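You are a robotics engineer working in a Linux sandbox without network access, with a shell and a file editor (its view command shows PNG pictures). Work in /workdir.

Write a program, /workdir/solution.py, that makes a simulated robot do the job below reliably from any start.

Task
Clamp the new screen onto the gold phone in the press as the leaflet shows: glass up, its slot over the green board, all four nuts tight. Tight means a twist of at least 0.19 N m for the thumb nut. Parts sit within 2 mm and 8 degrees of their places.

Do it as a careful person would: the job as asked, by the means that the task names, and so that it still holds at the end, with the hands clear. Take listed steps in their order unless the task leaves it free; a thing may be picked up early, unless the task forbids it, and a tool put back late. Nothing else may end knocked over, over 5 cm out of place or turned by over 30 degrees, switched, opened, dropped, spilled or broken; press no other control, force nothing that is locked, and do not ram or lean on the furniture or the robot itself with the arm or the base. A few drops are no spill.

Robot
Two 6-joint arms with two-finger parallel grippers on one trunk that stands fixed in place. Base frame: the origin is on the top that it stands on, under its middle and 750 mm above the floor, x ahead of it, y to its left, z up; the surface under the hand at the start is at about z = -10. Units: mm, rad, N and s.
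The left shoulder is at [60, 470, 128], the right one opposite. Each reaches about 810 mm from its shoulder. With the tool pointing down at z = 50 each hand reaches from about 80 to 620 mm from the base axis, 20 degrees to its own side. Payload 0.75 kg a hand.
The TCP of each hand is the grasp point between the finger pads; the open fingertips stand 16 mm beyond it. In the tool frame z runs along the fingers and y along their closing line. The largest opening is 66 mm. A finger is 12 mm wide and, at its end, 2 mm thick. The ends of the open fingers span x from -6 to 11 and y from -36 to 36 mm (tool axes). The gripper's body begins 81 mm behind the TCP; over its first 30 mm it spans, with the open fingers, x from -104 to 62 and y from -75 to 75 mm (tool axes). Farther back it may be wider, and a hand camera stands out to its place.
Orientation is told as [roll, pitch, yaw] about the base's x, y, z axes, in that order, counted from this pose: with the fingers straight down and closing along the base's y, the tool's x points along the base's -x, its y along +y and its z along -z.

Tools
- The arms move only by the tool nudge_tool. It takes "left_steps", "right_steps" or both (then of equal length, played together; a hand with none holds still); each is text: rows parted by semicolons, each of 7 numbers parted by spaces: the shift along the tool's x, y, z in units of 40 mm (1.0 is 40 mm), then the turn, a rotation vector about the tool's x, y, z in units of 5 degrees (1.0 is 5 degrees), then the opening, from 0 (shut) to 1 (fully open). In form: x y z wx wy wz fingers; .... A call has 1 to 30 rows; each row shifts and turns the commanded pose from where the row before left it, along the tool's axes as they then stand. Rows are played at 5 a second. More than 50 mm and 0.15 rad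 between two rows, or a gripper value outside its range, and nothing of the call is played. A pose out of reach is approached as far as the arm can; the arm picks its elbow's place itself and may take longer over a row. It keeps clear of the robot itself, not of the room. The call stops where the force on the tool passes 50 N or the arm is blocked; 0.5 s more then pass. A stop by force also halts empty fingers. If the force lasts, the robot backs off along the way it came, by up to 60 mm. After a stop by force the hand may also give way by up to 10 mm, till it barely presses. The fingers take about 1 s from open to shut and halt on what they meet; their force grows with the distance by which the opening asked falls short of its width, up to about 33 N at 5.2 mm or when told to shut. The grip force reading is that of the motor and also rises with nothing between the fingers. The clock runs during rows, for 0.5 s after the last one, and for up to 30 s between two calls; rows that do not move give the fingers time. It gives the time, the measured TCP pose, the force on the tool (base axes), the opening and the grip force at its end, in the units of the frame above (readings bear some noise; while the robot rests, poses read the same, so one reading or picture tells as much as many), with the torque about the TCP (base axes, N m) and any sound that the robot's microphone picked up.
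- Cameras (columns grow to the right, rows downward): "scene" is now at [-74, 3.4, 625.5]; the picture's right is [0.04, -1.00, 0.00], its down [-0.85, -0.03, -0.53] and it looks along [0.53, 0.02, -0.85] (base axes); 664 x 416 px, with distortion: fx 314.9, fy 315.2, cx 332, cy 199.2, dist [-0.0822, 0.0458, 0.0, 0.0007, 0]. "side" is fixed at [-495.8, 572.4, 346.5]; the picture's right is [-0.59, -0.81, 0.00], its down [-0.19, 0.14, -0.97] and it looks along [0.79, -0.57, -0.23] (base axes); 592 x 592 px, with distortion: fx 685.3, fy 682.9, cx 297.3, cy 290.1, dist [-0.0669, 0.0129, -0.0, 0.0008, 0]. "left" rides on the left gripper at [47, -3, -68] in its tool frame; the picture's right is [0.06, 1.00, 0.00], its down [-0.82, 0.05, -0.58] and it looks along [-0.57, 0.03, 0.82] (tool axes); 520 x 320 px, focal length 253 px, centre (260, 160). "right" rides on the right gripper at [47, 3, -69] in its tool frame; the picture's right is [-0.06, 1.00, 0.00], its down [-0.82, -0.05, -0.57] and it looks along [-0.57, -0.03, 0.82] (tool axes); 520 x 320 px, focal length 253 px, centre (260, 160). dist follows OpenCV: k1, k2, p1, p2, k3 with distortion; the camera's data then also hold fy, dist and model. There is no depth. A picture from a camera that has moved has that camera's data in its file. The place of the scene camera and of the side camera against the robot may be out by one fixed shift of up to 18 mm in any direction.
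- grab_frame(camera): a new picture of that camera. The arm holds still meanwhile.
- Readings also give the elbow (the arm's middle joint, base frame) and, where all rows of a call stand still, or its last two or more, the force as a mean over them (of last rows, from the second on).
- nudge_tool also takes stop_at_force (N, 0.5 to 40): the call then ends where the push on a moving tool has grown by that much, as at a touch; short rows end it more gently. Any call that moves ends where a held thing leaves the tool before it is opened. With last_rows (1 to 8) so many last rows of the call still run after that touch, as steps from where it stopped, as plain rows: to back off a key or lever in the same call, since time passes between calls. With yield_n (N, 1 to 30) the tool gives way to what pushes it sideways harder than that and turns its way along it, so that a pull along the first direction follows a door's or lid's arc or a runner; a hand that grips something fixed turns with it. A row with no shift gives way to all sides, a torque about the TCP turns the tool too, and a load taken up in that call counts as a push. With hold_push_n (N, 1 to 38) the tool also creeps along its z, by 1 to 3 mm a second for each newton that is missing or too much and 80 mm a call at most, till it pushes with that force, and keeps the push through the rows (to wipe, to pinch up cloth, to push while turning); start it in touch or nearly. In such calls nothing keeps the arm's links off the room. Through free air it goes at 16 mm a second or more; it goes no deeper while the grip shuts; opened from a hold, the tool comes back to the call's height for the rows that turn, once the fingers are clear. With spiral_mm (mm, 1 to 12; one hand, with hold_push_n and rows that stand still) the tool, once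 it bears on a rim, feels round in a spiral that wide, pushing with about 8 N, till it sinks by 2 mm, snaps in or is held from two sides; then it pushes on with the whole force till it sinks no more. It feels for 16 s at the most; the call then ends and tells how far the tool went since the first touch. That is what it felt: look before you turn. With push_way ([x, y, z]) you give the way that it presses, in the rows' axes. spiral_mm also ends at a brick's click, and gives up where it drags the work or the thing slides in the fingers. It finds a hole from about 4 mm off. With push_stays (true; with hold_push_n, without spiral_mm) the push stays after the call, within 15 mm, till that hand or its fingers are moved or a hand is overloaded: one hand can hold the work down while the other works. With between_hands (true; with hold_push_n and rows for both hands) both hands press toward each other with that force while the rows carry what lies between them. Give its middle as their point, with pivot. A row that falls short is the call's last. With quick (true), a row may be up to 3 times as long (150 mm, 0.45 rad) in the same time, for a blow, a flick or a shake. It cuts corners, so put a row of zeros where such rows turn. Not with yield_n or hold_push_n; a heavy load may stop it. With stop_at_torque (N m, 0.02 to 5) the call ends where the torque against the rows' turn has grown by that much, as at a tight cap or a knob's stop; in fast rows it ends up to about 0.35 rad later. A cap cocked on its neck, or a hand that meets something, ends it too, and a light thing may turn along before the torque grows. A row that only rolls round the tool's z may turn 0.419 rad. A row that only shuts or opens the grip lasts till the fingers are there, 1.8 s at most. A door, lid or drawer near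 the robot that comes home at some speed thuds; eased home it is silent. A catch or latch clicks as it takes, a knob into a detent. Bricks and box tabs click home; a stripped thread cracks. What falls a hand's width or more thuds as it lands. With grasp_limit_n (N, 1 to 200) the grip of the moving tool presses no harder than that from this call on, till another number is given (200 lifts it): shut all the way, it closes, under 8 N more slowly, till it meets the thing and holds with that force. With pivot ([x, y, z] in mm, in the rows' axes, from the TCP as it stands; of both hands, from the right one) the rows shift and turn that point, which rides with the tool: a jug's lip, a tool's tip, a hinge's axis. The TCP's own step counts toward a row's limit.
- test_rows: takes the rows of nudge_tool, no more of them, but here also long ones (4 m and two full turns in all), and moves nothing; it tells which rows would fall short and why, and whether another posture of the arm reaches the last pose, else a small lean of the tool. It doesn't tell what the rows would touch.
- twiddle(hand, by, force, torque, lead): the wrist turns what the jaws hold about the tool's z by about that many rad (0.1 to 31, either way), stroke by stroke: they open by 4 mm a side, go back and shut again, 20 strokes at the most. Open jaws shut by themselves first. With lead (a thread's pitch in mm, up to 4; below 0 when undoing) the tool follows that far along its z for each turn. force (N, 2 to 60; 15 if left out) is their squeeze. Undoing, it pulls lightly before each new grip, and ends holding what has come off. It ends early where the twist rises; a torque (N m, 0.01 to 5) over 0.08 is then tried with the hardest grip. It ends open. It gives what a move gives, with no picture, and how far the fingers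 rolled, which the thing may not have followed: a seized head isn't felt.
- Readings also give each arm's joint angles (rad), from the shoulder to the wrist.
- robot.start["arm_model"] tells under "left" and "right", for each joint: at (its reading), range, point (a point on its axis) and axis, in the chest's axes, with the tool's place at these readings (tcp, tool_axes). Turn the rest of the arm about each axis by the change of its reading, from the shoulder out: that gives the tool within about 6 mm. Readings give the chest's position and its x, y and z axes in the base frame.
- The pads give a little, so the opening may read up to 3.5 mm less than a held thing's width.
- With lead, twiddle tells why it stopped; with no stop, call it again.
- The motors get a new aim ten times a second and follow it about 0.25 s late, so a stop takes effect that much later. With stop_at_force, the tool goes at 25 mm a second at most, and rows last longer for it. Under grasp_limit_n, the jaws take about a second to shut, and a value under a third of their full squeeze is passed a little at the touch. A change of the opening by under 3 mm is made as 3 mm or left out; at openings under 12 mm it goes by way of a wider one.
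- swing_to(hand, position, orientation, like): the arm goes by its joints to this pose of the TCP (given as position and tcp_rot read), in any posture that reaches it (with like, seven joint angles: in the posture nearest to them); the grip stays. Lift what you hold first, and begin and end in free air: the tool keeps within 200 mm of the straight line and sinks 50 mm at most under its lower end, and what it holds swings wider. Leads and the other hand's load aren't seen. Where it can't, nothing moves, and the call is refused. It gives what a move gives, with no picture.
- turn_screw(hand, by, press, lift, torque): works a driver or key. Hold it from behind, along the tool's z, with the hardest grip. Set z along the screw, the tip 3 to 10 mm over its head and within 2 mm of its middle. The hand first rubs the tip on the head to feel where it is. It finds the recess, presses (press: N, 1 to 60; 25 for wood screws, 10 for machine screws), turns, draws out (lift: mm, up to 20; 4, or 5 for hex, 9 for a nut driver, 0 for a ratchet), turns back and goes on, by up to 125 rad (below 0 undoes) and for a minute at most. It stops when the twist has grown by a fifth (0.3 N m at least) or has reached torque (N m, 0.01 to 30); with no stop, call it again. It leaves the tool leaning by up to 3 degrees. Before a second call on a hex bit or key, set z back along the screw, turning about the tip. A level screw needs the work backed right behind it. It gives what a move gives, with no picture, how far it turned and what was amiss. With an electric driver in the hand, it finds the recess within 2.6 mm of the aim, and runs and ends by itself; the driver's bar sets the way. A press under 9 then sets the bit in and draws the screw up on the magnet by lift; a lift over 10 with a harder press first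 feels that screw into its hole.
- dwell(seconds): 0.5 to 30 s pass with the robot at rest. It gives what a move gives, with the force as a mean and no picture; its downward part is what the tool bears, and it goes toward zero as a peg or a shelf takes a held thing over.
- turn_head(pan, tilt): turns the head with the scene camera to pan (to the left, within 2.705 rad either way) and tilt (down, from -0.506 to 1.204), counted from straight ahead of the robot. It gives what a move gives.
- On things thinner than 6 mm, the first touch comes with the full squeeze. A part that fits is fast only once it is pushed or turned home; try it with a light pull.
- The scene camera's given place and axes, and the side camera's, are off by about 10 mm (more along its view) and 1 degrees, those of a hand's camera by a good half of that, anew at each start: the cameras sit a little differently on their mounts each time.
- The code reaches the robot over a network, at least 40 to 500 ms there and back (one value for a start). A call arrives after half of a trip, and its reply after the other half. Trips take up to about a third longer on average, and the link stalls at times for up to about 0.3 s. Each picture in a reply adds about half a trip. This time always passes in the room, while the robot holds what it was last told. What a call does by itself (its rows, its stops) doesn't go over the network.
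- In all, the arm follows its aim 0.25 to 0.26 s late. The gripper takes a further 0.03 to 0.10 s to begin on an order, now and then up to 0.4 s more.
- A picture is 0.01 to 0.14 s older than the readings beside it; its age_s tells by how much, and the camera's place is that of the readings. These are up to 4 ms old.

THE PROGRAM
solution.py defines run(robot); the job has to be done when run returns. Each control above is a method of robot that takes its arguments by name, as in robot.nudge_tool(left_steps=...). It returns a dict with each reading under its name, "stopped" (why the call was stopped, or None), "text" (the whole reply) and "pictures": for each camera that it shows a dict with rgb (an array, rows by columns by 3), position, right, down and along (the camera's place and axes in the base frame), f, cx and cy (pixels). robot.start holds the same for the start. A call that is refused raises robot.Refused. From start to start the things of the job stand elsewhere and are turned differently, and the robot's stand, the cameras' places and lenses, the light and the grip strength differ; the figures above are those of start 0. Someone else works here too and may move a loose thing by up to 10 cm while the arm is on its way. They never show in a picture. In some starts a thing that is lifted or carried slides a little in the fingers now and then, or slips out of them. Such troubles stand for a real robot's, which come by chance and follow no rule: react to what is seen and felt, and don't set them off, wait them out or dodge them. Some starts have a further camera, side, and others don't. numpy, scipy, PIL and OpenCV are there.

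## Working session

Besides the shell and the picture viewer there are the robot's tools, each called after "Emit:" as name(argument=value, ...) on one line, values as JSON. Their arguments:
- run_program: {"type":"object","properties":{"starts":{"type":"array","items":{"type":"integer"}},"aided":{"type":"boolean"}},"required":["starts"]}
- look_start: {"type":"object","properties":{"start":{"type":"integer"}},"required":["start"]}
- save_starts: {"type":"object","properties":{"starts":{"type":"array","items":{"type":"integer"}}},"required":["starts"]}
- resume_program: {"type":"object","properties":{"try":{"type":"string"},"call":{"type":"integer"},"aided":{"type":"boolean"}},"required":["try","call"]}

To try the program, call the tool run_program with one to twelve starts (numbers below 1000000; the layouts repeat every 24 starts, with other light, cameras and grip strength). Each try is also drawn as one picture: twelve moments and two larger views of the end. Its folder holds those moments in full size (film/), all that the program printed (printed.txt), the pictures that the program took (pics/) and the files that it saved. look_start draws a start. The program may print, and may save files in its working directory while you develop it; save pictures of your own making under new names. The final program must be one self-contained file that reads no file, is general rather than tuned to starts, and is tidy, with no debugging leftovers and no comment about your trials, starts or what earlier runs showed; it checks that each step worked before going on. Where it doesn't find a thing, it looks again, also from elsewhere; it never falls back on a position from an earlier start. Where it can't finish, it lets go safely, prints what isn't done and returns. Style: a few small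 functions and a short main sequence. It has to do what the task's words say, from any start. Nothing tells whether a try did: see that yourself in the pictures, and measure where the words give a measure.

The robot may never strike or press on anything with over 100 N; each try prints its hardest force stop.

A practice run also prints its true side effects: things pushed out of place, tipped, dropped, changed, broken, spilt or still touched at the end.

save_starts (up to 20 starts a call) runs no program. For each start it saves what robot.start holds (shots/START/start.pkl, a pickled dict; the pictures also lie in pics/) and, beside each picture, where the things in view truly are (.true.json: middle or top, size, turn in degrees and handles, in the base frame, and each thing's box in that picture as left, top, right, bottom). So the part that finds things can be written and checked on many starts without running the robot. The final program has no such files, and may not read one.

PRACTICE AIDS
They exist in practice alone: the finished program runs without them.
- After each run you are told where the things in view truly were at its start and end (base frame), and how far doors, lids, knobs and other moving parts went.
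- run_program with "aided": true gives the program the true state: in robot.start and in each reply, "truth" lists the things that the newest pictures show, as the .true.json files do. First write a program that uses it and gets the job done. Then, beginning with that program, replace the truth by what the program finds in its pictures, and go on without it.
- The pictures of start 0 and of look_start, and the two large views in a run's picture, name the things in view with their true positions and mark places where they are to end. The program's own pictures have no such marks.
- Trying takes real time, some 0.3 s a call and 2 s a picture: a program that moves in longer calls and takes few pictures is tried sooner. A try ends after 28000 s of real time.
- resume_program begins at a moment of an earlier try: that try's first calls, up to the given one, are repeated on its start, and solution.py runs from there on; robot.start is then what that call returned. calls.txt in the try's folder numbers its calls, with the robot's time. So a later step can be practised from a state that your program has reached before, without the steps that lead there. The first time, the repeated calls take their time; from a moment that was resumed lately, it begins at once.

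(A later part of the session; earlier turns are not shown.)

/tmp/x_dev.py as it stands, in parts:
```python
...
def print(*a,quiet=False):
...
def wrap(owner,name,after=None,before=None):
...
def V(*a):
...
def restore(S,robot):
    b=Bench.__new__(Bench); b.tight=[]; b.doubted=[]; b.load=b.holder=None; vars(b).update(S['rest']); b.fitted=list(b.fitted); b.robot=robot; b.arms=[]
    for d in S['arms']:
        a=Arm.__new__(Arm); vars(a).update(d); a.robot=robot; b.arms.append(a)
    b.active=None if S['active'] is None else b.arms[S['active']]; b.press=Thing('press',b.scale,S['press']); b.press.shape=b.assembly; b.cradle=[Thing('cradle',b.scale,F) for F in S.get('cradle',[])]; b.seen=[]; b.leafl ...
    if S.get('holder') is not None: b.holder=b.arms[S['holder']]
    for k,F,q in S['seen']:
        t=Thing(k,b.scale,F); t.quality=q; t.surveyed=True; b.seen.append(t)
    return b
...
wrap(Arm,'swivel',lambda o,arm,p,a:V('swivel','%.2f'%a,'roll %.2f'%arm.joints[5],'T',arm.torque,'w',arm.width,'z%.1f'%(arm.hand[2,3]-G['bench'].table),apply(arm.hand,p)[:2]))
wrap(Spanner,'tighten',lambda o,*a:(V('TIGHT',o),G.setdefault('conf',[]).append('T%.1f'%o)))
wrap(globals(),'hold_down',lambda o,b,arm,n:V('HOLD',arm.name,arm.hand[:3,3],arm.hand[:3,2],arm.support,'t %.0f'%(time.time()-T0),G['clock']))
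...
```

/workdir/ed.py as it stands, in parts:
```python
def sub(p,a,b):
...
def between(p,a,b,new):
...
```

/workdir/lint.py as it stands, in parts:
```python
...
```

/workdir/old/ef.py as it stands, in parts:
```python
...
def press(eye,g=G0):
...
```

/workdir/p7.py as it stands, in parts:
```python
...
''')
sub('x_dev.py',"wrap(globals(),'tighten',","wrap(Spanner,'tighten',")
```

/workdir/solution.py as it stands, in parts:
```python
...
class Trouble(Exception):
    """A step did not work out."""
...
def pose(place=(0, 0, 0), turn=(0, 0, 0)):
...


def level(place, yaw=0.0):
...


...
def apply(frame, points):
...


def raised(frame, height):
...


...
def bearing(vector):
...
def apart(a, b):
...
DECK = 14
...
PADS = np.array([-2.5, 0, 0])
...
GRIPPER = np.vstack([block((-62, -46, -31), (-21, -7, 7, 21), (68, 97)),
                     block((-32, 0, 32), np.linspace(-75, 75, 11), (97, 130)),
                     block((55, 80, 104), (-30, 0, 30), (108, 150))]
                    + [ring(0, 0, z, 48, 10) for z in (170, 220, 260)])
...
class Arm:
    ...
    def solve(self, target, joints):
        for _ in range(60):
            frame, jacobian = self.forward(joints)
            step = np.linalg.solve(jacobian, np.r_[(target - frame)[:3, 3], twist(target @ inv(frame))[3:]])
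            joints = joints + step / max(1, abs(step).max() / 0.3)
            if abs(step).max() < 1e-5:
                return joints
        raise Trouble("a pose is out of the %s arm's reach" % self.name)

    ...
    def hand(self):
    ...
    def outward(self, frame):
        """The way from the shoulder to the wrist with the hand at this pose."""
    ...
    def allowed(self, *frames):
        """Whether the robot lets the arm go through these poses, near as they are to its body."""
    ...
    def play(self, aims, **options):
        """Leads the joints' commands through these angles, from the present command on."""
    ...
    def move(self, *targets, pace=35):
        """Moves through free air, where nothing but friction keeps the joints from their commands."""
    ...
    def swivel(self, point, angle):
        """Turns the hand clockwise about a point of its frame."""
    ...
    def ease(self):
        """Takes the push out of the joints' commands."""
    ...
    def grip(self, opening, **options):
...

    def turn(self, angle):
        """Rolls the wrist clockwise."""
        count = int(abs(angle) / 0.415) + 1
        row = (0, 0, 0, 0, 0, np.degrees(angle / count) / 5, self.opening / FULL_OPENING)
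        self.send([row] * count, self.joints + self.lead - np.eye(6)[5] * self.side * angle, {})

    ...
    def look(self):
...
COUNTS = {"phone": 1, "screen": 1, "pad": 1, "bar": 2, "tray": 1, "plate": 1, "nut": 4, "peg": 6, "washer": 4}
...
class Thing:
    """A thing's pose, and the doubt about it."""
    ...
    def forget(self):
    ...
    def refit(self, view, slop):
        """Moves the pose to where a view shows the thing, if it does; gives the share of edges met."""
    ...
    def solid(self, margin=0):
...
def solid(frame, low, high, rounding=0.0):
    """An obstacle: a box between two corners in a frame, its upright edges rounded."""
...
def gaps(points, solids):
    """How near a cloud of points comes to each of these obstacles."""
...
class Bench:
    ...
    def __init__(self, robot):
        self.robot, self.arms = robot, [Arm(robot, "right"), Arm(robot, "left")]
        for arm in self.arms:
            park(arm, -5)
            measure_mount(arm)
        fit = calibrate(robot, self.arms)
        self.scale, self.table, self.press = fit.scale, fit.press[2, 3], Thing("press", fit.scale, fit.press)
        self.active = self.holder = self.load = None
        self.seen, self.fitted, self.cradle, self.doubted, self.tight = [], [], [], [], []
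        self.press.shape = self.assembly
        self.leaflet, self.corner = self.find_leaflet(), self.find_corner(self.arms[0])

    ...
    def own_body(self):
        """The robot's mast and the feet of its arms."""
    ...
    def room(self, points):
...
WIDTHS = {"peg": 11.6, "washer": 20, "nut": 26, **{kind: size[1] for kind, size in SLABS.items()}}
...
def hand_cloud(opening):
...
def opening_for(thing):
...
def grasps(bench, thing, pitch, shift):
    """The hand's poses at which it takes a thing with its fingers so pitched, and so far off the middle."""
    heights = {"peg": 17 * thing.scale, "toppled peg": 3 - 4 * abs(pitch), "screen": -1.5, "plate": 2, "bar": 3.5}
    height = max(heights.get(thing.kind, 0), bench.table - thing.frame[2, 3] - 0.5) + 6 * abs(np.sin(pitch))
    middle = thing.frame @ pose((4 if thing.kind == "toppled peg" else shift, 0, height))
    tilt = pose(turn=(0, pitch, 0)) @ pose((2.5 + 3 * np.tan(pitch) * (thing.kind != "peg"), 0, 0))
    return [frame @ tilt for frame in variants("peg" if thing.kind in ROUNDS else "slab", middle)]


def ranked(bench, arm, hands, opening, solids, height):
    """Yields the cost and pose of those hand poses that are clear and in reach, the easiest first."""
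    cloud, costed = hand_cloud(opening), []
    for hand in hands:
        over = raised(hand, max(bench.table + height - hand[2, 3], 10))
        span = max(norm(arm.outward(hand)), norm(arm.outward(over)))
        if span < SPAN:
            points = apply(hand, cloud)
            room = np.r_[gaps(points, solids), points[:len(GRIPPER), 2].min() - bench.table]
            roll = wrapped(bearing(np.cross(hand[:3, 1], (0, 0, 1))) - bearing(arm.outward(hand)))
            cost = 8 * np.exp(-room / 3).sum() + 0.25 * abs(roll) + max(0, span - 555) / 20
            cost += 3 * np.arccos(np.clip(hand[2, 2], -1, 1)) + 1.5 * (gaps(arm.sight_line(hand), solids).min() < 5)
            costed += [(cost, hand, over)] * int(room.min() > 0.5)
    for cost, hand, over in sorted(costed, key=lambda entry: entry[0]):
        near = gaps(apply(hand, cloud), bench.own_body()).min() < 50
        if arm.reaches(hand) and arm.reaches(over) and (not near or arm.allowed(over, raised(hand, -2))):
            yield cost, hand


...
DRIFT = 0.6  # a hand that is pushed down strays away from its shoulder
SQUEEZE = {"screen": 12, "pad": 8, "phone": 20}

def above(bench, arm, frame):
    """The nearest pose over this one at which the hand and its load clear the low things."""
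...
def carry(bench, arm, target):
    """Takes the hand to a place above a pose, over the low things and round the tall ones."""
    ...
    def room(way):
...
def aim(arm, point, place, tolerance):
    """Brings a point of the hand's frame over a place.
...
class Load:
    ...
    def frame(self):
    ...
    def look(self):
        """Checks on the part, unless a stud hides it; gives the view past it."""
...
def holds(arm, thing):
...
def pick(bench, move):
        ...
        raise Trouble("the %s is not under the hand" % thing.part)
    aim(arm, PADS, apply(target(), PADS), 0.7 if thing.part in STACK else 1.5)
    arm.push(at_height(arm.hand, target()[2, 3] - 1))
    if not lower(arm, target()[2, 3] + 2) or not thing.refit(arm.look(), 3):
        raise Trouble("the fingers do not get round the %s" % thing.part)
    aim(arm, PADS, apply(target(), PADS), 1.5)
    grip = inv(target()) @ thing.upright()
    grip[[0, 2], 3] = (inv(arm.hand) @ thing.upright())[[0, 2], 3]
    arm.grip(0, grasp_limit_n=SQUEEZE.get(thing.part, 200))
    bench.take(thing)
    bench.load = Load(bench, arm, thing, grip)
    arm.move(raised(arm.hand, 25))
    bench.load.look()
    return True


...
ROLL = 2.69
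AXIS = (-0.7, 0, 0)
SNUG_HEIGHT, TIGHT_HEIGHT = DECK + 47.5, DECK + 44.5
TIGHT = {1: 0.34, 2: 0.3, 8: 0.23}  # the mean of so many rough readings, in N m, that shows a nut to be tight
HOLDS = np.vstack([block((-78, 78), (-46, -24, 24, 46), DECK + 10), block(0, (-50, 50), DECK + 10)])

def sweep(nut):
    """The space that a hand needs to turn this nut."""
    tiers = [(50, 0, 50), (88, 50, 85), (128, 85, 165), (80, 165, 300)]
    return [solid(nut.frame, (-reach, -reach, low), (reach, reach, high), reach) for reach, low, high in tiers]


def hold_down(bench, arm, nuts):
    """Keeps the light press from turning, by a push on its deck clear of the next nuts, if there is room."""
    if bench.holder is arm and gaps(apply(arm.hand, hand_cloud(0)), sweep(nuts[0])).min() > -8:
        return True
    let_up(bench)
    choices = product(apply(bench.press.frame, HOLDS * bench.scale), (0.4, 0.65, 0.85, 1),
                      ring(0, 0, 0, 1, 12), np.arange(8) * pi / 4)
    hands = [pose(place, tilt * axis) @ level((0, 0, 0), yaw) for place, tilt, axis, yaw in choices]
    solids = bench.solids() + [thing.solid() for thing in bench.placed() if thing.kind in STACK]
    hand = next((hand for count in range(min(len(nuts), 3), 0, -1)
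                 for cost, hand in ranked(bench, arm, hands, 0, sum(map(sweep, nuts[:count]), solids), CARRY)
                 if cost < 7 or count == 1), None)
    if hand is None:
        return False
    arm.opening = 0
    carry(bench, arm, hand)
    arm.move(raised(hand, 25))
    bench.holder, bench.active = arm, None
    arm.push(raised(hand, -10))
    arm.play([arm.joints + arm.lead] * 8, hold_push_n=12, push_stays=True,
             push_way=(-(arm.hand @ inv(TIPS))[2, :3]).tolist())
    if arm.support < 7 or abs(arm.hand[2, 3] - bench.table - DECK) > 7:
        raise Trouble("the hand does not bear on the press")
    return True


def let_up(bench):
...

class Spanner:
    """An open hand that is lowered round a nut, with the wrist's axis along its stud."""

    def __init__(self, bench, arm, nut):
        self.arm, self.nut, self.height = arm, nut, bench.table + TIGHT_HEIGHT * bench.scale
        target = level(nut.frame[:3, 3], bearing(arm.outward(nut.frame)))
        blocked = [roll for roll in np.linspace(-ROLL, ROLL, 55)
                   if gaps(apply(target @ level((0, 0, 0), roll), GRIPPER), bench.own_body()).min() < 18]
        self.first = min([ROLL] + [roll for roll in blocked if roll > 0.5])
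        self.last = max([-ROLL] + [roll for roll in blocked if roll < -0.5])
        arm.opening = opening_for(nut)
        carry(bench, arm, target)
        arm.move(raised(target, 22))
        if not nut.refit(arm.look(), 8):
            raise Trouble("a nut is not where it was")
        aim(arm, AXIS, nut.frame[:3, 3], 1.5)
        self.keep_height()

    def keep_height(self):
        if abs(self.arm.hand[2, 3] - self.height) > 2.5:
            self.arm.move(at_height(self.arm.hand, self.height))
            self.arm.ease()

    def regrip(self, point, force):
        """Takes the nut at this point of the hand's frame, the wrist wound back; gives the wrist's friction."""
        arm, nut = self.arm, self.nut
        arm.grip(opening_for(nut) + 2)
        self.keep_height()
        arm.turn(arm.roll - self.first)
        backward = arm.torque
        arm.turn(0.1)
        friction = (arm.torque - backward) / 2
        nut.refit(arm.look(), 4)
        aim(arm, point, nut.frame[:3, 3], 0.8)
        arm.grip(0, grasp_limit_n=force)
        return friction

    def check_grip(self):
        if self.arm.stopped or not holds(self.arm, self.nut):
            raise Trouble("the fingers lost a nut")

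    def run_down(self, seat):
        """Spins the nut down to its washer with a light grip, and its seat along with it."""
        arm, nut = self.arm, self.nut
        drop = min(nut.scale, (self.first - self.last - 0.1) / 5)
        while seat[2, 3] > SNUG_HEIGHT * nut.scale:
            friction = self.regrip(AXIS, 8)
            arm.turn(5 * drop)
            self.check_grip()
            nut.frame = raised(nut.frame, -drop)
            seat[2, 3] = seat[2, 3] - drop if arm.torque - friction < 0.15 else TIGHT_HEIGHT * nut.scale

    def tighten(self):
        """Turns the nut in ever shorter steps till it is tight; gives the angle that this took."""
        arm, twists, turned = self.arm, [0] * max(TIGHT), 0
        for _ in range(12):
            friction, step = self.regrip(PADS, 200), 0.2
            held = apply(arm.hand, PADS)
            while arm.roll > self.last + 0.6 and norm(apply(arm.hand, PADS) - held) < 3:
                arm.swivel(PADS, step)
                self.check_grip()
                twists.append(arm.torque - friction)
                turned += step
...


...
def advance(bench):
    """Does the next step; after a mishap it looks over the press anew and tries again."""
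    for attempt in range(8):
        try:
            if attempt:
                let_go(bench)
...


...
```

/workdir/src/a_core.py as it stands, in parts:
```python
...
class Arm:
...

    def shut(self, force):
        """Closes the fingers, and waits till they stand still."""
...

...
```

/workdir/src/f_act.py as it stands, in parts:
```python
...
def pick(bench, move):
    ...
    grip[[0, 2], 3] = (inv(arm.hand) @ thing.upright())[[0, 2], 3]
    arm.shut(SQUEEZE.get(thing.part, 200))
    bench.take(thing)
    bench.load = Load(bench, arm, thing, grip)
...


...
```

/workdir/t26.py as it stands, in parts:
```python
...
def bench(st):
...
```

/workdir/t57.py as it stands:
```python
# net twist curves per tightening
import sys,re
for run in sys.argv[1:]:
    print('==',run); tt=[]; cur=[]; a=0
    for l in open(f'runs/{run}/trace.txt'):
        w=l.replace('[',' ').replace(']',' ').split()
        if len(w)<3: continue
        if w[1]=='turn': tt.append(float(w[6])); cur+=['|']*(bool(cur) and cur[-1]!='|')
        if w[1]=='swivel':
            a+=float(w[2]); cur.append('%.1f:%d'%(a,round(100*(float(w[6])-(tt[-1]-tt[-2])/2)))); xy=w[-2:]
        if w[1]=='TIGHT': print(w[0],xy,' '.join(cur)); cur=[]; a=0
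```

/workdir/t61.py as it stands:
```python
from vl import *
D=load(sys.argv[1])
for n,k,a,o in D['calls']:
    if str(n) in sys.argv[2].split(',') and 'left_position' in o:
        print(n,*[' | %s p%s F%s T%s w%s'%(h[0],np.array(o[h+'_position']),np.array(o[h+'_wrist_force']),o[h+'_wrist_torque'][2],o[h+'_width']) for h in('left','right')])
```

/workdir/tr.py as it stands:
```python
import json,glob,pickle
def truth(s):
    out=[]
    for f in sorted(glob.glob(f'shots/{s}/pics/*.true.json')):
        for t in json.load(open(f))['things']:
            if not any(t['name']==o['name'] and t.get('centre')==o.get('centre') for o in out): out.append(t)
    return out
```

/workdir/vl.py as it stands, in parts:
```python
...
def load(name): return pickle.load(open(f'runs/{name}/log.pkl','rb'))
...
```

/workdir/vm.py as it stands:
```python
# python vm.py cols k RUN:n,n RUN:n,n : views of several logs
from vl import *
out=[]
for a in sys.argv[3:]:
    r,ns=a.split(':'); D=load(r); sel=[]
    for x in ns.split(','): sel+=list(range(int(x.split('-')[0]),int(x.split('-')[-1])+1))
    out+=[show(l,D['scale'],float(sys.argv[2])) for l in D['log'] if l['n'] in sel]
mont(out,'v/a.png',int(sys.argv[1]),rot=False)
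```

```bash
cd /workdir && rm -f v/a.png && python vm.py 2 1.2 042_start32:1204,1254 && python t61.py 042_start34 1120,1174,1175,1176,1177,1185,1218,1219,1220,1237,1271,1272,1273,1303,1304,1305,1319,1320,1321; python t61.py 042_start42 2136,2137,2138,2177,2178,2179,2193,2194,2195
```

```text
1120  | l p[236.6  94.6  23.4] F[-2.4  3.7 13.7] T-0.07 w0.0  | r p[333.3  -0.7 125.8] F[-1.6 -2.6 -4.4] T-0.04 w36.5
1174  | l p[237.3  92.8  23.4] F[-3.1  2.4 14.7] T-0.06 w0.0  | r p[329.9  -5.9  68.2] F[2.2 3.6 0.7] T0.17 w23.0
1175  | l p[237.4  92.8  23.4] F[-2.1  2.9 13.4] T0.04 w0.0  | r p[329.4  -6.   68.1] F[-4.6 -8.5 -0.4] T0.24 w23.0
1176  | l p[237.4  92.7  23.4] F[-1.8  3.4 13.2] T0.05 w0.0  | r p[329.6  -9.4  68.4] F[ -7.6 -15.9   0. ] T0.6 w23.3
1177  | l p[237.4  92.7  23.4] F[-2.8  2.5 12.9] T0.02 w0.0  | r p[329.8  -5.8  70.1] F[-4.2 -8.8 -1.9] T0.11 w37.2
1185  | l p[329.7 107.3  18.3] F[-0.9  4.8 12.7] T-0.09 w0.0  | r p[ 303.3 -399.1  205.1] F[3.6 2.9 2. ] T0.08 w37.2
1218  | l p[329.7 104.4  18.5] F[-1.2  4.4 15.3] T-0.03 w0.0  | r p[235.6  -5.9  70.1] F[ 1.5  3.3 -0.6] T0.35 w23.5
1219  | l p[329.7 104.4  18.5] F[-1.7  3.7 14.5] T-0.09 w0.0  | r p[234.7  -6.1  70.2] F[ 6.1 12.   0.4] T0.78 w23.8
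1220  | l p[329.7 104.4  18.5] F[-1.1  3.9 13.8] T-0.11 w0.0  | r p[234.   -6.7  70.2] F[ 1.   3.6 -3.4] T0.12 w36.5
1237  | l p[299.8 405.1 201.4] F[ 5.9 -2.8  3.1] T0.08 w65.5  | r p[237.2 -58.1  20.5] F[-3.  -2.9 14.4] T-0.06 w0.0
1271  | l p[237.6  51.   65. ] F[ 3.3 -8.4  0.5] T0.35 w23.3  | r p[237.3 -57.9  20.5] F[-2.7 -2.7 13.9] T-0.08 w0.0
1272  | l p[238.   51.4  64.9] F[  2.3 -11.3   0. ] T0.73 w23.3  | r p[237.3 -57.9  20.5] F[-1.7 -3.1 14.4] T-0.07 w0.0
1273  | l p[239.   51.7  65. ] F[ 2.2 -7.8 -2. ] T0.1 w37.2  | r p[237.3 -57.9  20.5] F[-2.5 -2.4 13.7] T-0.06 w0.0
1303  | l p[329.6  48.6  63.4] F[ 0.   0.2 -1.1] T0.16 w23.3  | r p[237.3 -57.8  20.5] F[-2.5 -3.1 13.7] T-0.07 w0.0
1304  | l p[333.8  49.6  64.8] F[ 0.2  0.7 -0.8] T0.75 w23.5  | r p[237.3 -57.7  20.6] F[-1.9 -2.4 14.8] T-0.07 w0.0
1305  | l p[331.3  51.2  64.8] F[-3.9  6.8 -2.3] T0.05 w36.5  | r p[237.3 -57.7  20.4] F[-1.8 -2.3 13.8] T-0.09 w0.0
1319  | l p[237.5  53.8  65.8] F[ 3.  -6.   0.4] T0.01 w23.0  | r p[237.3 -57.7  20.5] F[-2.2 -2.7 14.3] T-0.13 w0.0
1320  | l p[238.3  55.3  65.8] F[ 1.5 -6.4 -0.4] T0.82 w23.8  | r p[237.3 -57.7  20.4] F[-2.9 -2.8 14.1] T-0.09 w0.0
1321  | l p[238.3  55.3  65.8] F[ 1.1 -4.  -0.6] T0.09 w36.5  | r p[237.3 -57.7  20.5] F[-2.2 -2.1 13.4] T-0.09 w0.0
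2136  | l p[271.4  23.5  66.8] F[-5.   7.1 -3.3] T0.35 w23.2  | r p[373.1 -95.1  30. ] F[-3.5 -1.3 13.9] T0.0 w0.0
2137  | l p[271.2  23.4  66.8] F[-0.7 -2.4 -3.1] T0.89 w23.6  | r p[373.1 -95.1  30. ] F[-2.9 -1.5 15.5] T0.02 w0.0
2138  | l p[272.5  24.2  67. ] F[ 1.5 -3.1 -2.9] T0.15 w37.6  | r p[373.2 -95.1  30. ] F[-2.5 -1.6 14. ] T-0.02 w0.0
2177  | l p[365.6  22.4  70.3] F[-6.2  7.3 -3.4] T0.29 w23.2  | r p[373.2 -95.1  30. ] F[-2.3 -1.1 14.1] T0.01 w0.0
2178  | l p[365.3  21.2  70.5] F[-2.7  0.5 -0.6] T0.93 w23.9  | r p[373.2 -95.1  30. ] F[-2.5 -2.1 13.5] T-0.03 w0.0
2179  | l p[365.   23.9  71.1] F[-3.9  6.4 -3.7] T0.1 w36.9  | r p[373.2 -95.1  30. ] F[-3.  -1.5 13. ] T-0.02 w0.0
2193  | l p[272.1  27.2  69.6] F[-1.6  3.8  2.7] T0.14 w23.9  | r p[373.2 -95.1  30. ] F[-1.6 -1.3 11.4] T-0.05 w0.0
2194  | l p[272.4  26.9  69.5] F[-0.9 -1.4  0.1] T0.79 w23.9  | r p[373.2 -95.1  30. ] F[-2.2 -1.  13.9] T0.01 w0.0
2195  | l p[272.4  26.9  69.5] F[-2.1  2.7 -1.7] T0.1 w36.9  | r p[373.2 -95.1  30. ] F[-4.  -0.3 14.3] T-0.01 w0.0
```

View /workdir/v/a.png

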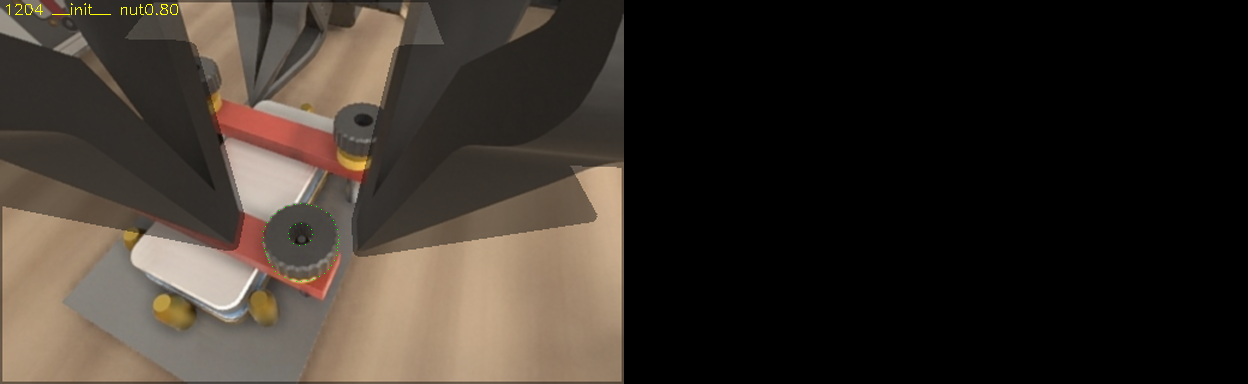

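```bash
cd /workdir && f=$(ls shots/0/pics/*scene*.true.json shots/0/*scene*.true.json 2>/dev/null | head -1); python -c "
import json,sys; d=json.load(open('$f')); print(type(d)); d=d if isinstance(d,list) else list(d.values())[0]; print(d[0]); print([x.get('name') for x in d])"; cat t52.py; cat x_tr.py | head -20
```

```text
<class 'dict'>
# smoke test of the nut phase with a fake robot
from t26 import *
import t_load
g=Arm.forward.__globals__
def send(s,rows,aim,options):
    s.joints=aim.copy(); s.lead=np.zeros(6); s.width=max(s.opening,25); s.stopped=None; s.support=12*('hold_push_n' in options); N[0]+=1; s.torque=(.5 if len(rows)<12 and s.opening==0 else 0)
    if 'hold_push_n' in options: s.joints=s.posture(at_height(s.hand,b.table+DECK))
N=[0]; Arm.send=send; Arm.snap=Arm.look=lambda s:None; Thing.refit=lambda *a:1; Bench.take_stock=lambda *a:print('stock')
for st in range(24):
    b=bench(st); b.seen=[]; b.fitted=[(p,sized(s,b.scale)) for p in SEATS for s in SEATS[p]]; b.active=b.arms[0]; b.robot.Refused=KeyError; N[0]=0
    g['Bench']=lambda r:b; t0=time.time(); run(b.robot); g['Bench']=Bench; print(st,N,time.time()-t0)


def run(robot):
    import time
    arms=[Arm(robot,'right'),Arm(robot,'left')]; a=arms[0]
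    def T(a,F):
        t=time.time()
        r=robot.test_rows(**{a.name+'_steps':' '.join('%.5f'%v for v in (*a.row(a.joints+a.lead,a.posture(F)),1))})
        print(F[:3,3].round(),{k:v for k,v in r.items() if k!='text'},repr(r['text']),'%.1f'%(time.time()-t))
    T(a,level((300,-300,0)))
    T(a,level((200,-420,0),2.5))
    T(a,level((60,-30,0),1.5))
    T(a,level((170,-470,0),0))
    T(arms[1],level((345,-20,120),-1))Traceback (most recent call last):
  File "<string>", line 2, in <module>
    import json,sys; d=json.load(open('shots/0/pics/000_scene.true.json')); print(type(d)); d=d if isinstance(d,list) else list(d.values())[0]; print(d[0]); print([x.get('name') for x in d])
                                                                                                                                                      ~^^^
TypeError: 'float' object is not subscriptable
```

```bash
cd /workdir && python -c "
import json,sys; d=json.load(open('shots/0/pics/000_scene.true.json')); print(list(d)); t=[v for v in d.values() if isinstance(v,list)][-1]; print(t[0]); print([x.get('name') for x in t])"; head -30 t26.py
```

```text
['time_s', 'things']
{'name': 'press base', 'centre': [305.0, 21.0, 25.0], 'size': [173.0, 119.0, 69.0], 'yaw': -90.0, 'tilt': 0, 'foot_top_z': [-10.0, 59.0], 'box': [288, 169, 366, 228]}
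['press base', 'brass peg', 'brass peg', 'brass peg', 'brass peg', 'brass peg', 'brass peg', 'gold phone', 'new screen', 'blue rubber pad', 'pressure plate', 'red clamp bar', 'red clamp bar', 'yellow washer', 'yellow washer', 'yellow washer']
# offline planner check on all layouts from the truth
from t_load import *
from tr import truth
import sys
def bench(st):
    T=truth(st); p=[t for t in T if t['name']=='press base'][0]; s=p['size'][0]/180
    b=Bench.__new__(Bench); b.scale=s; b.table=p['foot_top_z'][0]; b.press=Thing('press',s,level((*p['centre'][:2],b.table),np.radians(p['yaw']))); b.seen=[];b.fitted=[];b.active=b.load=b.holder=None;b.cradle=[];b.doubted=[];b.tight=[]
    class R:
        start=pickle.load(open(f'shots/{st}/start.pkl','rb'))
        def test_rows(s,**k): R.tests+=1; return dict(text='')
        tests=0
        def turn_head(s,**k): pass
        def grab_frame(s,camera): return s.start
    b.robot=R(); b.arms=[Arm(b.robot,'right'),Arm(b.robot,'left')]; b.corner,b.leaflet=pickle.load(open('rooms.pkl','rb'))[st]
    if st==3: b.corner=level((700,-660,b.table),-.09); b.leaflet=pose((38,-10,0))@b.leaflet
    b.leaflet=Thing('leaflet',s,b.leaflet)
    for t in T:
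        k=[k for k in COUNTS if k in t['name'].split()]
        if k and 'centre' in t:
            x=Thing('toppled peg' if k[0]=='peg' and t.get('tilt',0)>45 else k[0],s,level((*t['centre'][:2],t['centre'][2]-5.8*s if t.get('tilt',0)>45 else t['foot_top_z'][0]),np.radians(t['yaw']+90*(k[0]=='bar')))); x.quality=1; b.seen.append(x)
    return b
if __name__=='__main__':
  for st in map(int,sys.argv[1:]) if sys.argv[1:] else range(24):
    b=bench(st); print(st,end=': '); t0=time.time()
    for part in SEATS:
        while b.missing(part):
            seats=free_seats(b,part); things=[t for t in b.loose() if t.part==part]; seat=seats[0]
            if things:
                goals=b.press.frame@seats
                try:
```

```bash
cd /workdir && cat > p10.py <<'E'
from ed import *
between('a','    def shut(self','    def turn(self','')
sub('f','''    arm.shut(SQUEEZE.get(thing.part, 200))
''','''    arm.grip(0, grasp_limit_n=SQUEEZE.get(thing.part, 200))
    if arm.width > WIDTHS[thing.part] * thing.scale + 1:  # fingertips that bear on the table can stall
        arm.ease()
        arm.grip(0)
''')
sub('f','"pad": 8,','"pad": 10,')
sub('e','''"screen": -1.5, "plate": 2,
               "bar": 3.5, "washer": -1}''','''"screen": -1.5, "pad": 1,
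               "plate": 2, "bar": 3.5, "washer": -1}''')
sub('e','''            costed += [(cost, hand, over)] * int(room.min() > 0.5)''','''            cost += 2 * np.random.random() * (bench.setbacks > 1)  # what keeps failing is tried another way
            costed += [(cost, hand, over)] * int(room.min() > 0.5)''')
sub('d','''        self.press.shape = self.assembly
''','''        self.setbacks = self.play = 0
        self.press.shape = self.assembly
''')
sub('h','''    for attempt in range(8):
        try:
            if attempt:''','''    for bench.setbacks in range(8):
        try:
            if bench.setbacks:''')
sub('h','range(60)','range(90)')
sub('g','''SNUG_HEIGHT, TIGHT_HEIGHT = DECK + 47.5, DECK + 44.5
TIGHT = {1: 0.34, 2: 0.3, 8: 0.23}''','''THREAD = 0.2  # a nut's way down for each rad
SNUG_HEIGHT, TIGHT_HEIGHT = DECK + 47, DECK + 44.5
TIGHT = {1: 0.5, 2: 0.45, 12: 0.26}''')
sub('g','''                 if cost < 7 or count == 1), None)''','''                 if (cost < 7 or count == 1) and arm.allowed(above(bench, arm, hand), hand)), None)''')
sub('g','hold_push_n=12','hold_push_n=20')
between('g','class Spanner',None,'''class Spanner:
    """An open hand that is lowered round the nut on a seat, with the wrist's axis along its stud."""

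    def __init__(self, bench, arm, seat):
        self.arm, self.seat, self.play, self.height = arm, seat, 0, bench.table + TIGHT_HEIGHT * bench.scale
        self.nut = nut = Thing("nut", bench.scale, bench.press.frame @ seat)
        target = level(nut.frame[:3, 3], bearing(arm.outward(nut.frame)))
        blocked = [roll for roll in np.linspace(-ROLL, ROLL, 55)
                   if gaps(apply(target @ level((0, 0, 0), roll), GRIPPER), bench.own_body()).min() < 18]
        self.first = min([ROLL] + [roll for roll in blocked if roll > 0.5])
        self.last = max([-ROLL] + [roll for roll in blocked if roll < -0.5])
        arm.opening = opening_for(nut)
        carry(bench, arm, target)
        arm.move(raised(target, 22))
        view = arm.look()
        bench.press.forget()
        bench.press.refit(view, 12)
        nut.frame = bench.press.frame @ seat
        self.see_nut(view)
        aim(arm, AXIS, nut.frame[:3, 3], 1.5)
        self.settle(AXIS)

    def see_nut(self, view):
        self.nut.forget()
        if not self.nut.refit(view, 6):
            raise Trouble("a nut is not where it was")

    def settle(self, point):
        """Brings this point of the hand's frame back to the nut, if the hand has sunk, strayed or tilted."""
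        arm = self.arm
        target = level((*self.nut.frame[:2, 3], self.height), bearing(arm.hand[:, 0])) @ pose(-point)
        if apart(arm.hand, target) > 3.5 or abs(arm.hand[2, 3] - self.height) > 2.5 or norm(arm.hand[:2, 2]) > 0.03:
            arm.move(target)
            arm.ease()

    def regrip(self, point, force):
        """Takes the nut at this point of the hand's frame, the wrist wound back; gives the wrist's friction."""
        arm = self.arm
        arm.grip(opening_for(self.nut) + 2)
        arm.turn(arm.roll - self.first)
        backward = arm.torque
        arm.turn(0.1)
        friction = (arm.torque - backward) / 2
        self.see_nut(arm.look())
        self.settle(point)
        aim(arm, point, self.nut.frame[:3, 3], 0.8)
        arm.grip(0, grasp_limit_n=force)
        return friction

    def angle_to(self, height):
        return (self.seat[2, 3] / self.nut.scale - height) / THREAD

    def follow(self, angle):
        """Lowers the seat along with a nut that has been turned by this angle."""
        if self.arm.stopped or not holds(self.arm, self.nut):
            raise Trouble("the fingers lost a nut")
        self.seat[2, 3] -= angle * THREAD * self.nut.scale

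    def run_down(self):
        """Spins the nut down to its washer with a light grip."""
        while self.angle_to(SNUG_HEIGHT) > 0.1:
            friction, left = self.regrip(AXIS, 8), self.angle_to(SNUG_HEIGHT)
            angle = min(self.first - self.last - 0.1, left)
            self.arm.turn(angle)
            self.follow(angle if self.arm.torque - friction < 0.15 else left)

    def tighten(self, height):
        """Turns the nut in short steps till it is tight or down at this height; tells whether it is tight."""
        arm, twists = self.arm, [0] * max(TIGHT)
        if self.angle_to(TIGHT_HEIGHT) < -25:
            raise Trouble("a nut does not get tight")
        while self.angle_to(height) > 0.5:
            friction, step = self.regrip(PADS, 200), 0.2
            held = apply(arm.hand, PADS)
            while self.angle_to(height) > 0 and arm.roll > self.last + 0.3 and norm(apply(arm.hand, PADS) - held) < 3:
                arm.swivel(PADS, step)
                self.follow(step)
                twists.append(arm.torque - friction)
                self.play += step * (twists[-1] < 0.2)
                if any(np.mean(twists[-count:]) > enough for count, enough in TIGHT.items()):
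                    return True
                step = np.clip(0.5 - 1.5 * twists[-1], 0.14, 0.43)
        return False


def turn_next_nut(bench):
    """Turns one of the highest nuts with one hand while the other holds the press.

    The nuts go down in turn, each a little ahead of the rest, since a slanting plate squeezes the
    screen out. One nut's pull can slacken another, so all are tried again till none has any play.
    """
    def arms(seat):
        return sorted(bench.arms, key=lambda arm: norm(arm.outward(bench.press.frame @ seat)))

    seats = [seat for part, seat in bench.fitted if part == "nut" and all(seat is not done for done in bench.tight)]
    *_, second, top = sorted([seat[2, 3] / bench.scale for seat in seats] * (1 + (len(seats) == 1)))
    seat, *later = sorted(seats, key=lambda seat: (seat[2, 3] / bench.scale < top - 0.25,
                                                   arms(seat)[0] is not bench.active,
                                                   apart(bench.press.frame @ seat, bench.active.hand)))
    for arm, other in (arms(seat), arms(seat)[::-1]):
        if hold_down(bench, other, [seat] + [each for each in later if arms(each)[0] is arm]):
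            break
    else:
        raise Trouble("there is no room to hold the press")
    spanner = Spanner(bench, arm, seat)
    if top > SNUG_HEIGHT + 0.3:
        spanner.run_down()
    elif spanner.tighten(second - 0.5):
        bench.tight.append(seat)
    bench.play += spanner.play
    if len(bench.tight) == COUNTS["nut"] and bench.play > 0.5:
        bench.tight, bench.play = [seat], 0
    arm.grip(opening_for(spanner.nut))
    arm.move(above(bench, arm, arm.hand))
''')
sub('g','AXIS = (-0.7, 0, 0)','AXIS = np.array([-0.7, 0, 0])')
between('g','def sweep','    let_up(bench)','''def sweep(frame):
    """The space that a hand needs to turn a nut with this pose."""
    tiers = [(50, 0, 50), (88, 50, 85), (128, 85, 165), (80, 165, 300)]
    return [solid(frame, (-reach, -reach, low), (reach, reach, high), reach) for reach, low, high in tiers]


def hold_down(bench, arm, seats):
    """Keeps the light press from turning, by a push on its deck clear of the next nuts, if there is room."""
    nuts = bench.press.frame @ seats
    if bench.holder is arm and gaps(apply(arm.hand, hand_cloud(0)), sweep(nuts[0])).min() > -8:
        return True
''')
sub('x_dev.py',"b.tight=[]; b.doubted=[];","b.tight=[]; b.setbacks=b.play=0; b.doubted=[];")
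sub('x_dev.py',"""lambda o,*a:(V('TIGHT',o),G.setdefault('conf',[]).append('T%.1f'%o))""","""lambda o,s,*a:(V('TIGHT',o,s.seat[:2,3],'%.1f'%-s.angle_to(SNUG_HEIGHT),'yaw %.1f'%np.degrees(bearing(G['bench'].press.frame[:,0]))),o and G.setdefault('conf',[]).append('T%.0f:%.0f'%(-s.angle_to(SNUG_HEIGHT),100*s.arm.torque-10)))""")
sub('t26.py',"b.tight=[]","b.tight=[];b.setbacks=b.play=0")
E
python p10.py && python lint.py | tail; sed -i 's/s.torque=(.5 if len(rows)<12 and s.opening==0 else 0)/s.torque=(np.random.choice([.1]*25+[.7]) if len(rows)<5 and s.opening==0 else 0)+.7*(N[0]>500 and s.opening==0)/' t52.py; sed -i 's/for st in range(24)/for st in range(0,24,3)/' t52.py; python t52.py 2>&1 | tail -24
cat > x_tight.py <<'E'


def _truth(*a):
    T=G.get('truth') or []; p=[t for t in T if t['name']=='press base']
    if p:
        P=level(p[0]['centre'],np.radians(p[0]['yaw']))
        print('  truth',G['robot'].n,p[0]['yaw'],' '.join('%s%s'%(t['name'].split()[-1][:2],(apply(inv(P),t['centre'])).round().astype(int).tolist()) for t in T if t['name'].split()[-1] in('phone','screen','pad','plate')).replace(', ',','),[round(t['foot_top_z'][1]) for t in T if 'peg' in t['name']])
wrap(Spanner,'__init__',_truth)
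_clamp=clamp
def clamp(b):
    _clamp(b); _truth()
    for seat in [s for p,s in b.fitted if p=='nut'][:2]:
        arm,other=sorted(b.arms,key=lambda arm:norm(arm.outward(b.press.frame@seat)))
        hold_down(b,other,[seat]); s=Spanner(b,arm,seat); s.first=1; s.regrip(PADS,200); out=[]
        for step in [.07]*7+[-.07]*6+[-.3]*3+[.2]*7:
            arm.swivel(PADS if step>0 else AXIS,step); out.append('%.2f:%.0f'%(arm.roll,100*arm.torque))
        print('probe',' '.join(out)); arm.grip(40); arm.move(above(b,arm,arm.hand))
E
./dev "stop=99,resume=('/workdir/runs/042_start32/log.pkl',1201),fix='[s.__setitem__((2,3),SNUG_HEIGHT*b.scale) for p,s in b.fitted if p==\"nut\"]'" x_tight.py; grep -n "CFG.update" solution.py
```

```text
undefined top z
undefined top x
undefined top y
undefined top part
undefined top height
undefined top kind
undefined top size
long []
stock
The screen is clamped and all four nuts are tight.
0 [619] 14.96522331237793
stock
The screen is clamped and all four nuts are tight.
3 [628] 20.350980043411255
stock
The screen is clamped and all four nuts are tight.
6 [610] 10.689750671386719
stock
The screen is clamped and all four nuts are tight.
9 [630] 13.783624172210693
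stock
The screen is clamped and all four nuts are tight.
12 [637] 16.202279329299927
stock
The screen is clamped and all four nuts are tight.
15 [554] 15.353710174560547
stock
The screen is clamped and all four nuts are tight.
18 [575] 11.391214609146118
stock
The screen is clamped and all four nuts are tight.
21 [657] 20.590425491333008
1781 solution.py
1666:CFG.update(stop=99,resume=('/workdir/runs/042_start32/log.pkl',1201),fix='[s.__setitem__((2,3),SNUG_HEIGHT*b.scale) for p,s in b.fitted if p=="nut"]')
```

Emit:
resume_program(try="042_start32", call=1201, aided=true)

```text
start 32: the program ran to its end; ended at 1960 s after 0 calls; force stops 0; side effects: press base is still touched; picture: runs/044_start32/film.png
truly, at the start (base frame, mm): press base middle [288.0, -22.0, 31.0], turned -91.0 degrees; brass peg middle [474.0, 194.0, 14.0], turned 121.0 degrees; brass peg middle [404.0, -67.0, 14.0], turned 38.0 degrees; brass peg middle [180.0, -59.0, 14.0], turned 40.0 degrees; brass peg middle [148.0, 68.0, 14.0], turned -78.0 degrees; brass peg middle [351.0, 161.0, 14.0], turned -115.0 degrees; brass peg middle [355.0, 103.0, 14.0], turned -170.0 degrees; gold phone middle [350.0, -178.0, 1.0], turned -13.0 degrees; new screen middle [224.0, -317.0, 9.0], turned 36.0 degrees; blue rubber pad middle [259.0, -457.0, 0.0], turned 161.0 degrees; pressure plate middle [485.0, -408.0, 1.0], turned -52.0 degrees; red clamp bar middle [417.0, 8.0, 1.0], turned -135.0 degrees; red clamp bar middle [84.0, -138.0, 1.0], turned 151.0 degrees; yellow washer middle [338.0, -253.0, 0.0], turned -33.0 degrees; yellow washer middle [359.0, 317.0, 0.0], turned -115.0 degrees; yellow washer middle [445.0, 153.0, 0.0], turned 160.0 degrees
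truly, at the end (base frame, mm): press base middle [279.0, -14.0, 31.0], turned -92.0 degrees; brass peg middle [243.0, -60.0, 17.0], turned -108.0 degrees; brass peg middle [277.0, -78.0, 17.0], turned 45.0 degrees; brass peg middle [312.0, -63.0, 17.0], turned 12.0 degrees; brass peg middle [316.0, 32.0, 17.0], turned -67.0 degrees; brass peg middle [282.0, 51.0, 17.0], turned -140.0 degrees; brass peg middle [248.0, 35.0, 17.0], turned 102.0 degrees; gold phone middle [280.0, -14.0, 17.0], turned 87.0 degrees; new screen middle [280.0, -13.0, 21.0], turned 88.0 degrees; blue rubber pad middle [280.0, -14.0, 25.0], turned -92.0 degrees; pressure plate middle [279.0, -14.0, 33.0], turned 88.0 degrees; red clamp bar middle [281.0, 15.0, 42.0], turned -92.0 degrees; red clamp bar middle [279.0, -43.0, 42.0], turned 88.0 degrees; yellow washer middle [324.0, -44.0, 50.0], turned -80.0 degrees; yellow washer middle [236.0, 17.0, 50.0], turned -86.0 degrees; yellow washer middle [234.0, -41.0, 50.0], turned -158.0 degrees
e 1748, in <lambda>
    wrap(globals(),'hold_down',lambda o,b,arm,n:V('HOLD',arm.name,arm.hand[:3,3],arm.hand[:3,2],arm.support,'t %.0f'%(time.time()-T0),G['clock']))
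                                                                                                                                      ~^^^^^^^^^
KeyError: 'clock'

end: fitted 20 call 1201 t 3003 cpu 2
```

```bash
cd /workdir && sed -i "s/G\['clock'\]))/G.get('clock')))/" x_dev.py && ./dev "stop=99,resume=('/workdir/runs/042_start32/log.pkl',1201),fix='[s.__setitem__((2,3),SNUG_HEIGHT*b.scale) for p,s in b.fitted if p==\"nut\"]'" x_tight.py
```

```text
1781 solution.py
```

Emit:
resume_program(try="042_start32", call=1201, aided=true)

```text
start 32: the program ran to its end; ended at 2966 s after 629 calls; force stops 1, the hardest at 57 N; side effects: none; picture: runs/045_start32/film.png
truly, at the start (base frame, mm): press base middle [288.0, -22.0, 31.0], turned -91.0 degrees; brass peg middle [474.0, 194.0, 14.0], turned 121.0 degrees; brass peg middle [404.0, -67.0, 14.0], turned 38.0 degrees; brass peg middle [180.0, -59.0, 14.0], turned 40.0 degrees; brass peg middle [148.0, 68.0, 14.0], turned -78.0 degrees; brass peg middle [351.0, 161.0, 14.0], turned -115.0 degrees; brass peg middle [355.0, 103.0, 14.0], turned -170.0 degrees; gold phone middle [350.0, -178.0, 1.0], turned -13.0 degrees; new screen middle [224.0, -317.0, 9.0], turned 36.0 degrees; blue rubber pad middle [259.0, -457.0, 0.0], turned 161.0 degrees; pressure plate middle [485.0, -408.0, 1.0], turned -52.0 degrees; red clamp bar middle [417.0, 8.0, 1.0], turned -135.0 degrees; red clamp bar middle [84.0, -138.0, 1.0], turned 151.0 degrees; yellow washer middle [338.0, -253.0, 0.0], turned -33.0 degrees; yellow washer middle [359.0, 317.0, 0.0], turned -115.0 degrees; yellow washer middle [445.0, 153.0, 0.0], turned 160.0 degrees
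truly, at the end (base frame, mm): press base middle [266.0, -4.0, 31.0], turned -138.0 degrees; brass peg middle [208.0, -10.0, 17.0], turned -153.0 degrees; brass peg middle [218.0, -47.0, 17.0], turned 0.0 degrees; brass peg middle [255.0, -61.0, 17.0], turned -33.0 degrees; brass peg middle [324.0, 2.0, 18.0], turned -105.0 degrees; brass peg middle [315.0, 40.0, 17.0], turned 177.0 degrees; brass peg middle [278.0, 53.0, 17.0], turned 56.0 degrees; gold phone middle [267.0, -3.0, 16.0], turned 41.0 degrees; new screen middle [267.0, -4.0, 21.0], turned 43.0 degrees; blue rubber pad middle [266.0, -4.0, 25.0], turned -137.0 degrees; pressure plate middle [266.0, -3.0, 32.0], turned 43.0 degrees; red clamp bar middle [288.0, 17.0, 41.0], turned -138.0 degrees; red clamp bar middle [245.0, -24.0, 41.0], turned 42.0 degrees; yellow washer middle [275.0, -57.0, 49.0], turned -132.0 degrees; yellow washer middle [214.0, 10.0, 49.0], turned 154.0 degrees; yellow washer middle [319.0, -18.0, 49.0], turned 13.0 degrees
34, 34, 34, 34, 34]
  truth 1317 -93.0 ph[-1,0,-14] sc[-1,0,-10] pa[0,0,-6] pl[0,-1,2] [34, 34, 34, 34, 34, 34]
  truth 1351 -94.0 ph[0,0,-14] sc[0,0,-10] pa[0,0,-6] pl[0,0,2] [34, 34, 34, 34, 34]
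  truth 1374 -93.0 ph[0,0,-14] sc[0,0,-10] pa[1,1,-6] pl[1,0,2] [34, 34, 34, 34, 34]
  truth 1404 -94.0 ph[0,0,-15] sc[0,0,-10] pa[0,0,-6] pl[0,-1,2] [34, 34, 34, 34, 34]
  truth 1437 -94.0 ph[0,1,-15] sc[0,0,-10] pa[0,0,-6] pl[0,-1,2] [34, 34, 34, 34, 34, 34]
  truth 1460 -95.0 ph[0,0,-15] sc[0,0,-10] pa[0,0,-6] pl[0,-1,2] [34, 34, 34, 34, 34, 34]
  truth 1490 -95.0 ph[0,0,-15] sc[0,0,-10] pa[1,0,-6] pl[0,-1,1] [34, 34, 34, 34, 34, 34]
  truth 1524 -96.0 ph[0,0,-15] sc[0,-1,-10] pa[0,-1,-6] pl[0,-1,1] [34, 34, 34, 34, 34]
  truth 1544 -96.0 ph[0,0,-15] sc[0,0,-10] pa[1,0,-6] pl[1,-1,1] [34, 34, 34, 34, 35]
   !! stopped 1571  row 3 (right hand): the force on the tool passed its limit at 57 N (the reading
1571 the right arm was stopped: stopped in row 3 (right hand): the force on the tool passed its limit at 57 N (the readings are from after the stop); the commanded pose is now the measured one.
  truth 1589 -99.0 ph[0,1,-15] sc[0,0,-10] pa[1,0,-6] pl[0,-1,1] [34, 34, 34, 35, 34, 34]
  truth 1615 -103.0 ph[-1,1,-15] sc[0,0,-10] pa[0,0,-6] pl[0,0,1] [34, 34, 34, 35, 34, 34]
  truth 1642 -107.0 ph[-1,0,-15] sc[0,0,-10] pa[1,0,-6] pl[0,-1,1] [34, 34, 34, 35, 34, 34]
  truth 1660 -108.0 ph[-1,1,-15] sc[0,1,-10] pa[0,1,-6] pl[0,0,1] [34, 34, 35, 34, 34]
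1684 the hand does not bear on the press.
  truth 1700 -127.0 ph[0,0,-15] sc[0,0,-10] pa[1,1,-6] pl[1,-1,1] [34, 34, 34, 35, 35, 34]
  truth 1716 -127.0 ph[0,0,-15] sc[0,0,-10] pa[1,1,-6] pl[1,-1,1] [34, 34, 34, 35, 34, 34]
  truth 1736 -133.0 ph[-1,1,-15] sc[0,0,-10] pa[1,1,-6] pl[0,0,1] [34, 34, 34, 34, 34, 34]
  truth 1748 -134.0 ph[-1,1,-15] sc[1,1,-10] pa[1,1,-6] pl[1,-1,1] [34, 34, 34, 34, 34, 34]
probe 0.85:56 0.78:58 0.71:61 0.64:65 0.57:67 0.51:73 0.44:86 0.46:-43 0.53:-54 0.60:-54 0.67:-53 0.74:-53 0.81:-32 1.11:-45 1.41:-38 1.71:-37 1.55:40 1.35:45 1.15:48 0.95:55 0.75:57 0.56:65 0.36:80
  truth 1793 -136.0 ph[0,0,-15] sc[0,0,-10] pa[0,0,-6] pl[1,-1,1] [34, 34, 34, 34, 34, 34]
probe 0.86:68 0.80:82 0.73:82 0.65:74 0.58:66 0.51:65 0.44:64 0.47:-44 0.54:-42 0.61:-39 0.68:-36 0.75:-34 0.81:-38 1.12:-30 1.42:-24 1.72:-27 1.54:24 1.35:27 1.15:31 0.95:34 0.75:43 0.56:46 0.36:54
The screen is clamped and all four nuts are tight.
end: fitted 20 call 1830 t 3710 cpu 28 T9:62 T11:75 T13:59 T13:50 T10:60 T11:65 T13:78
```

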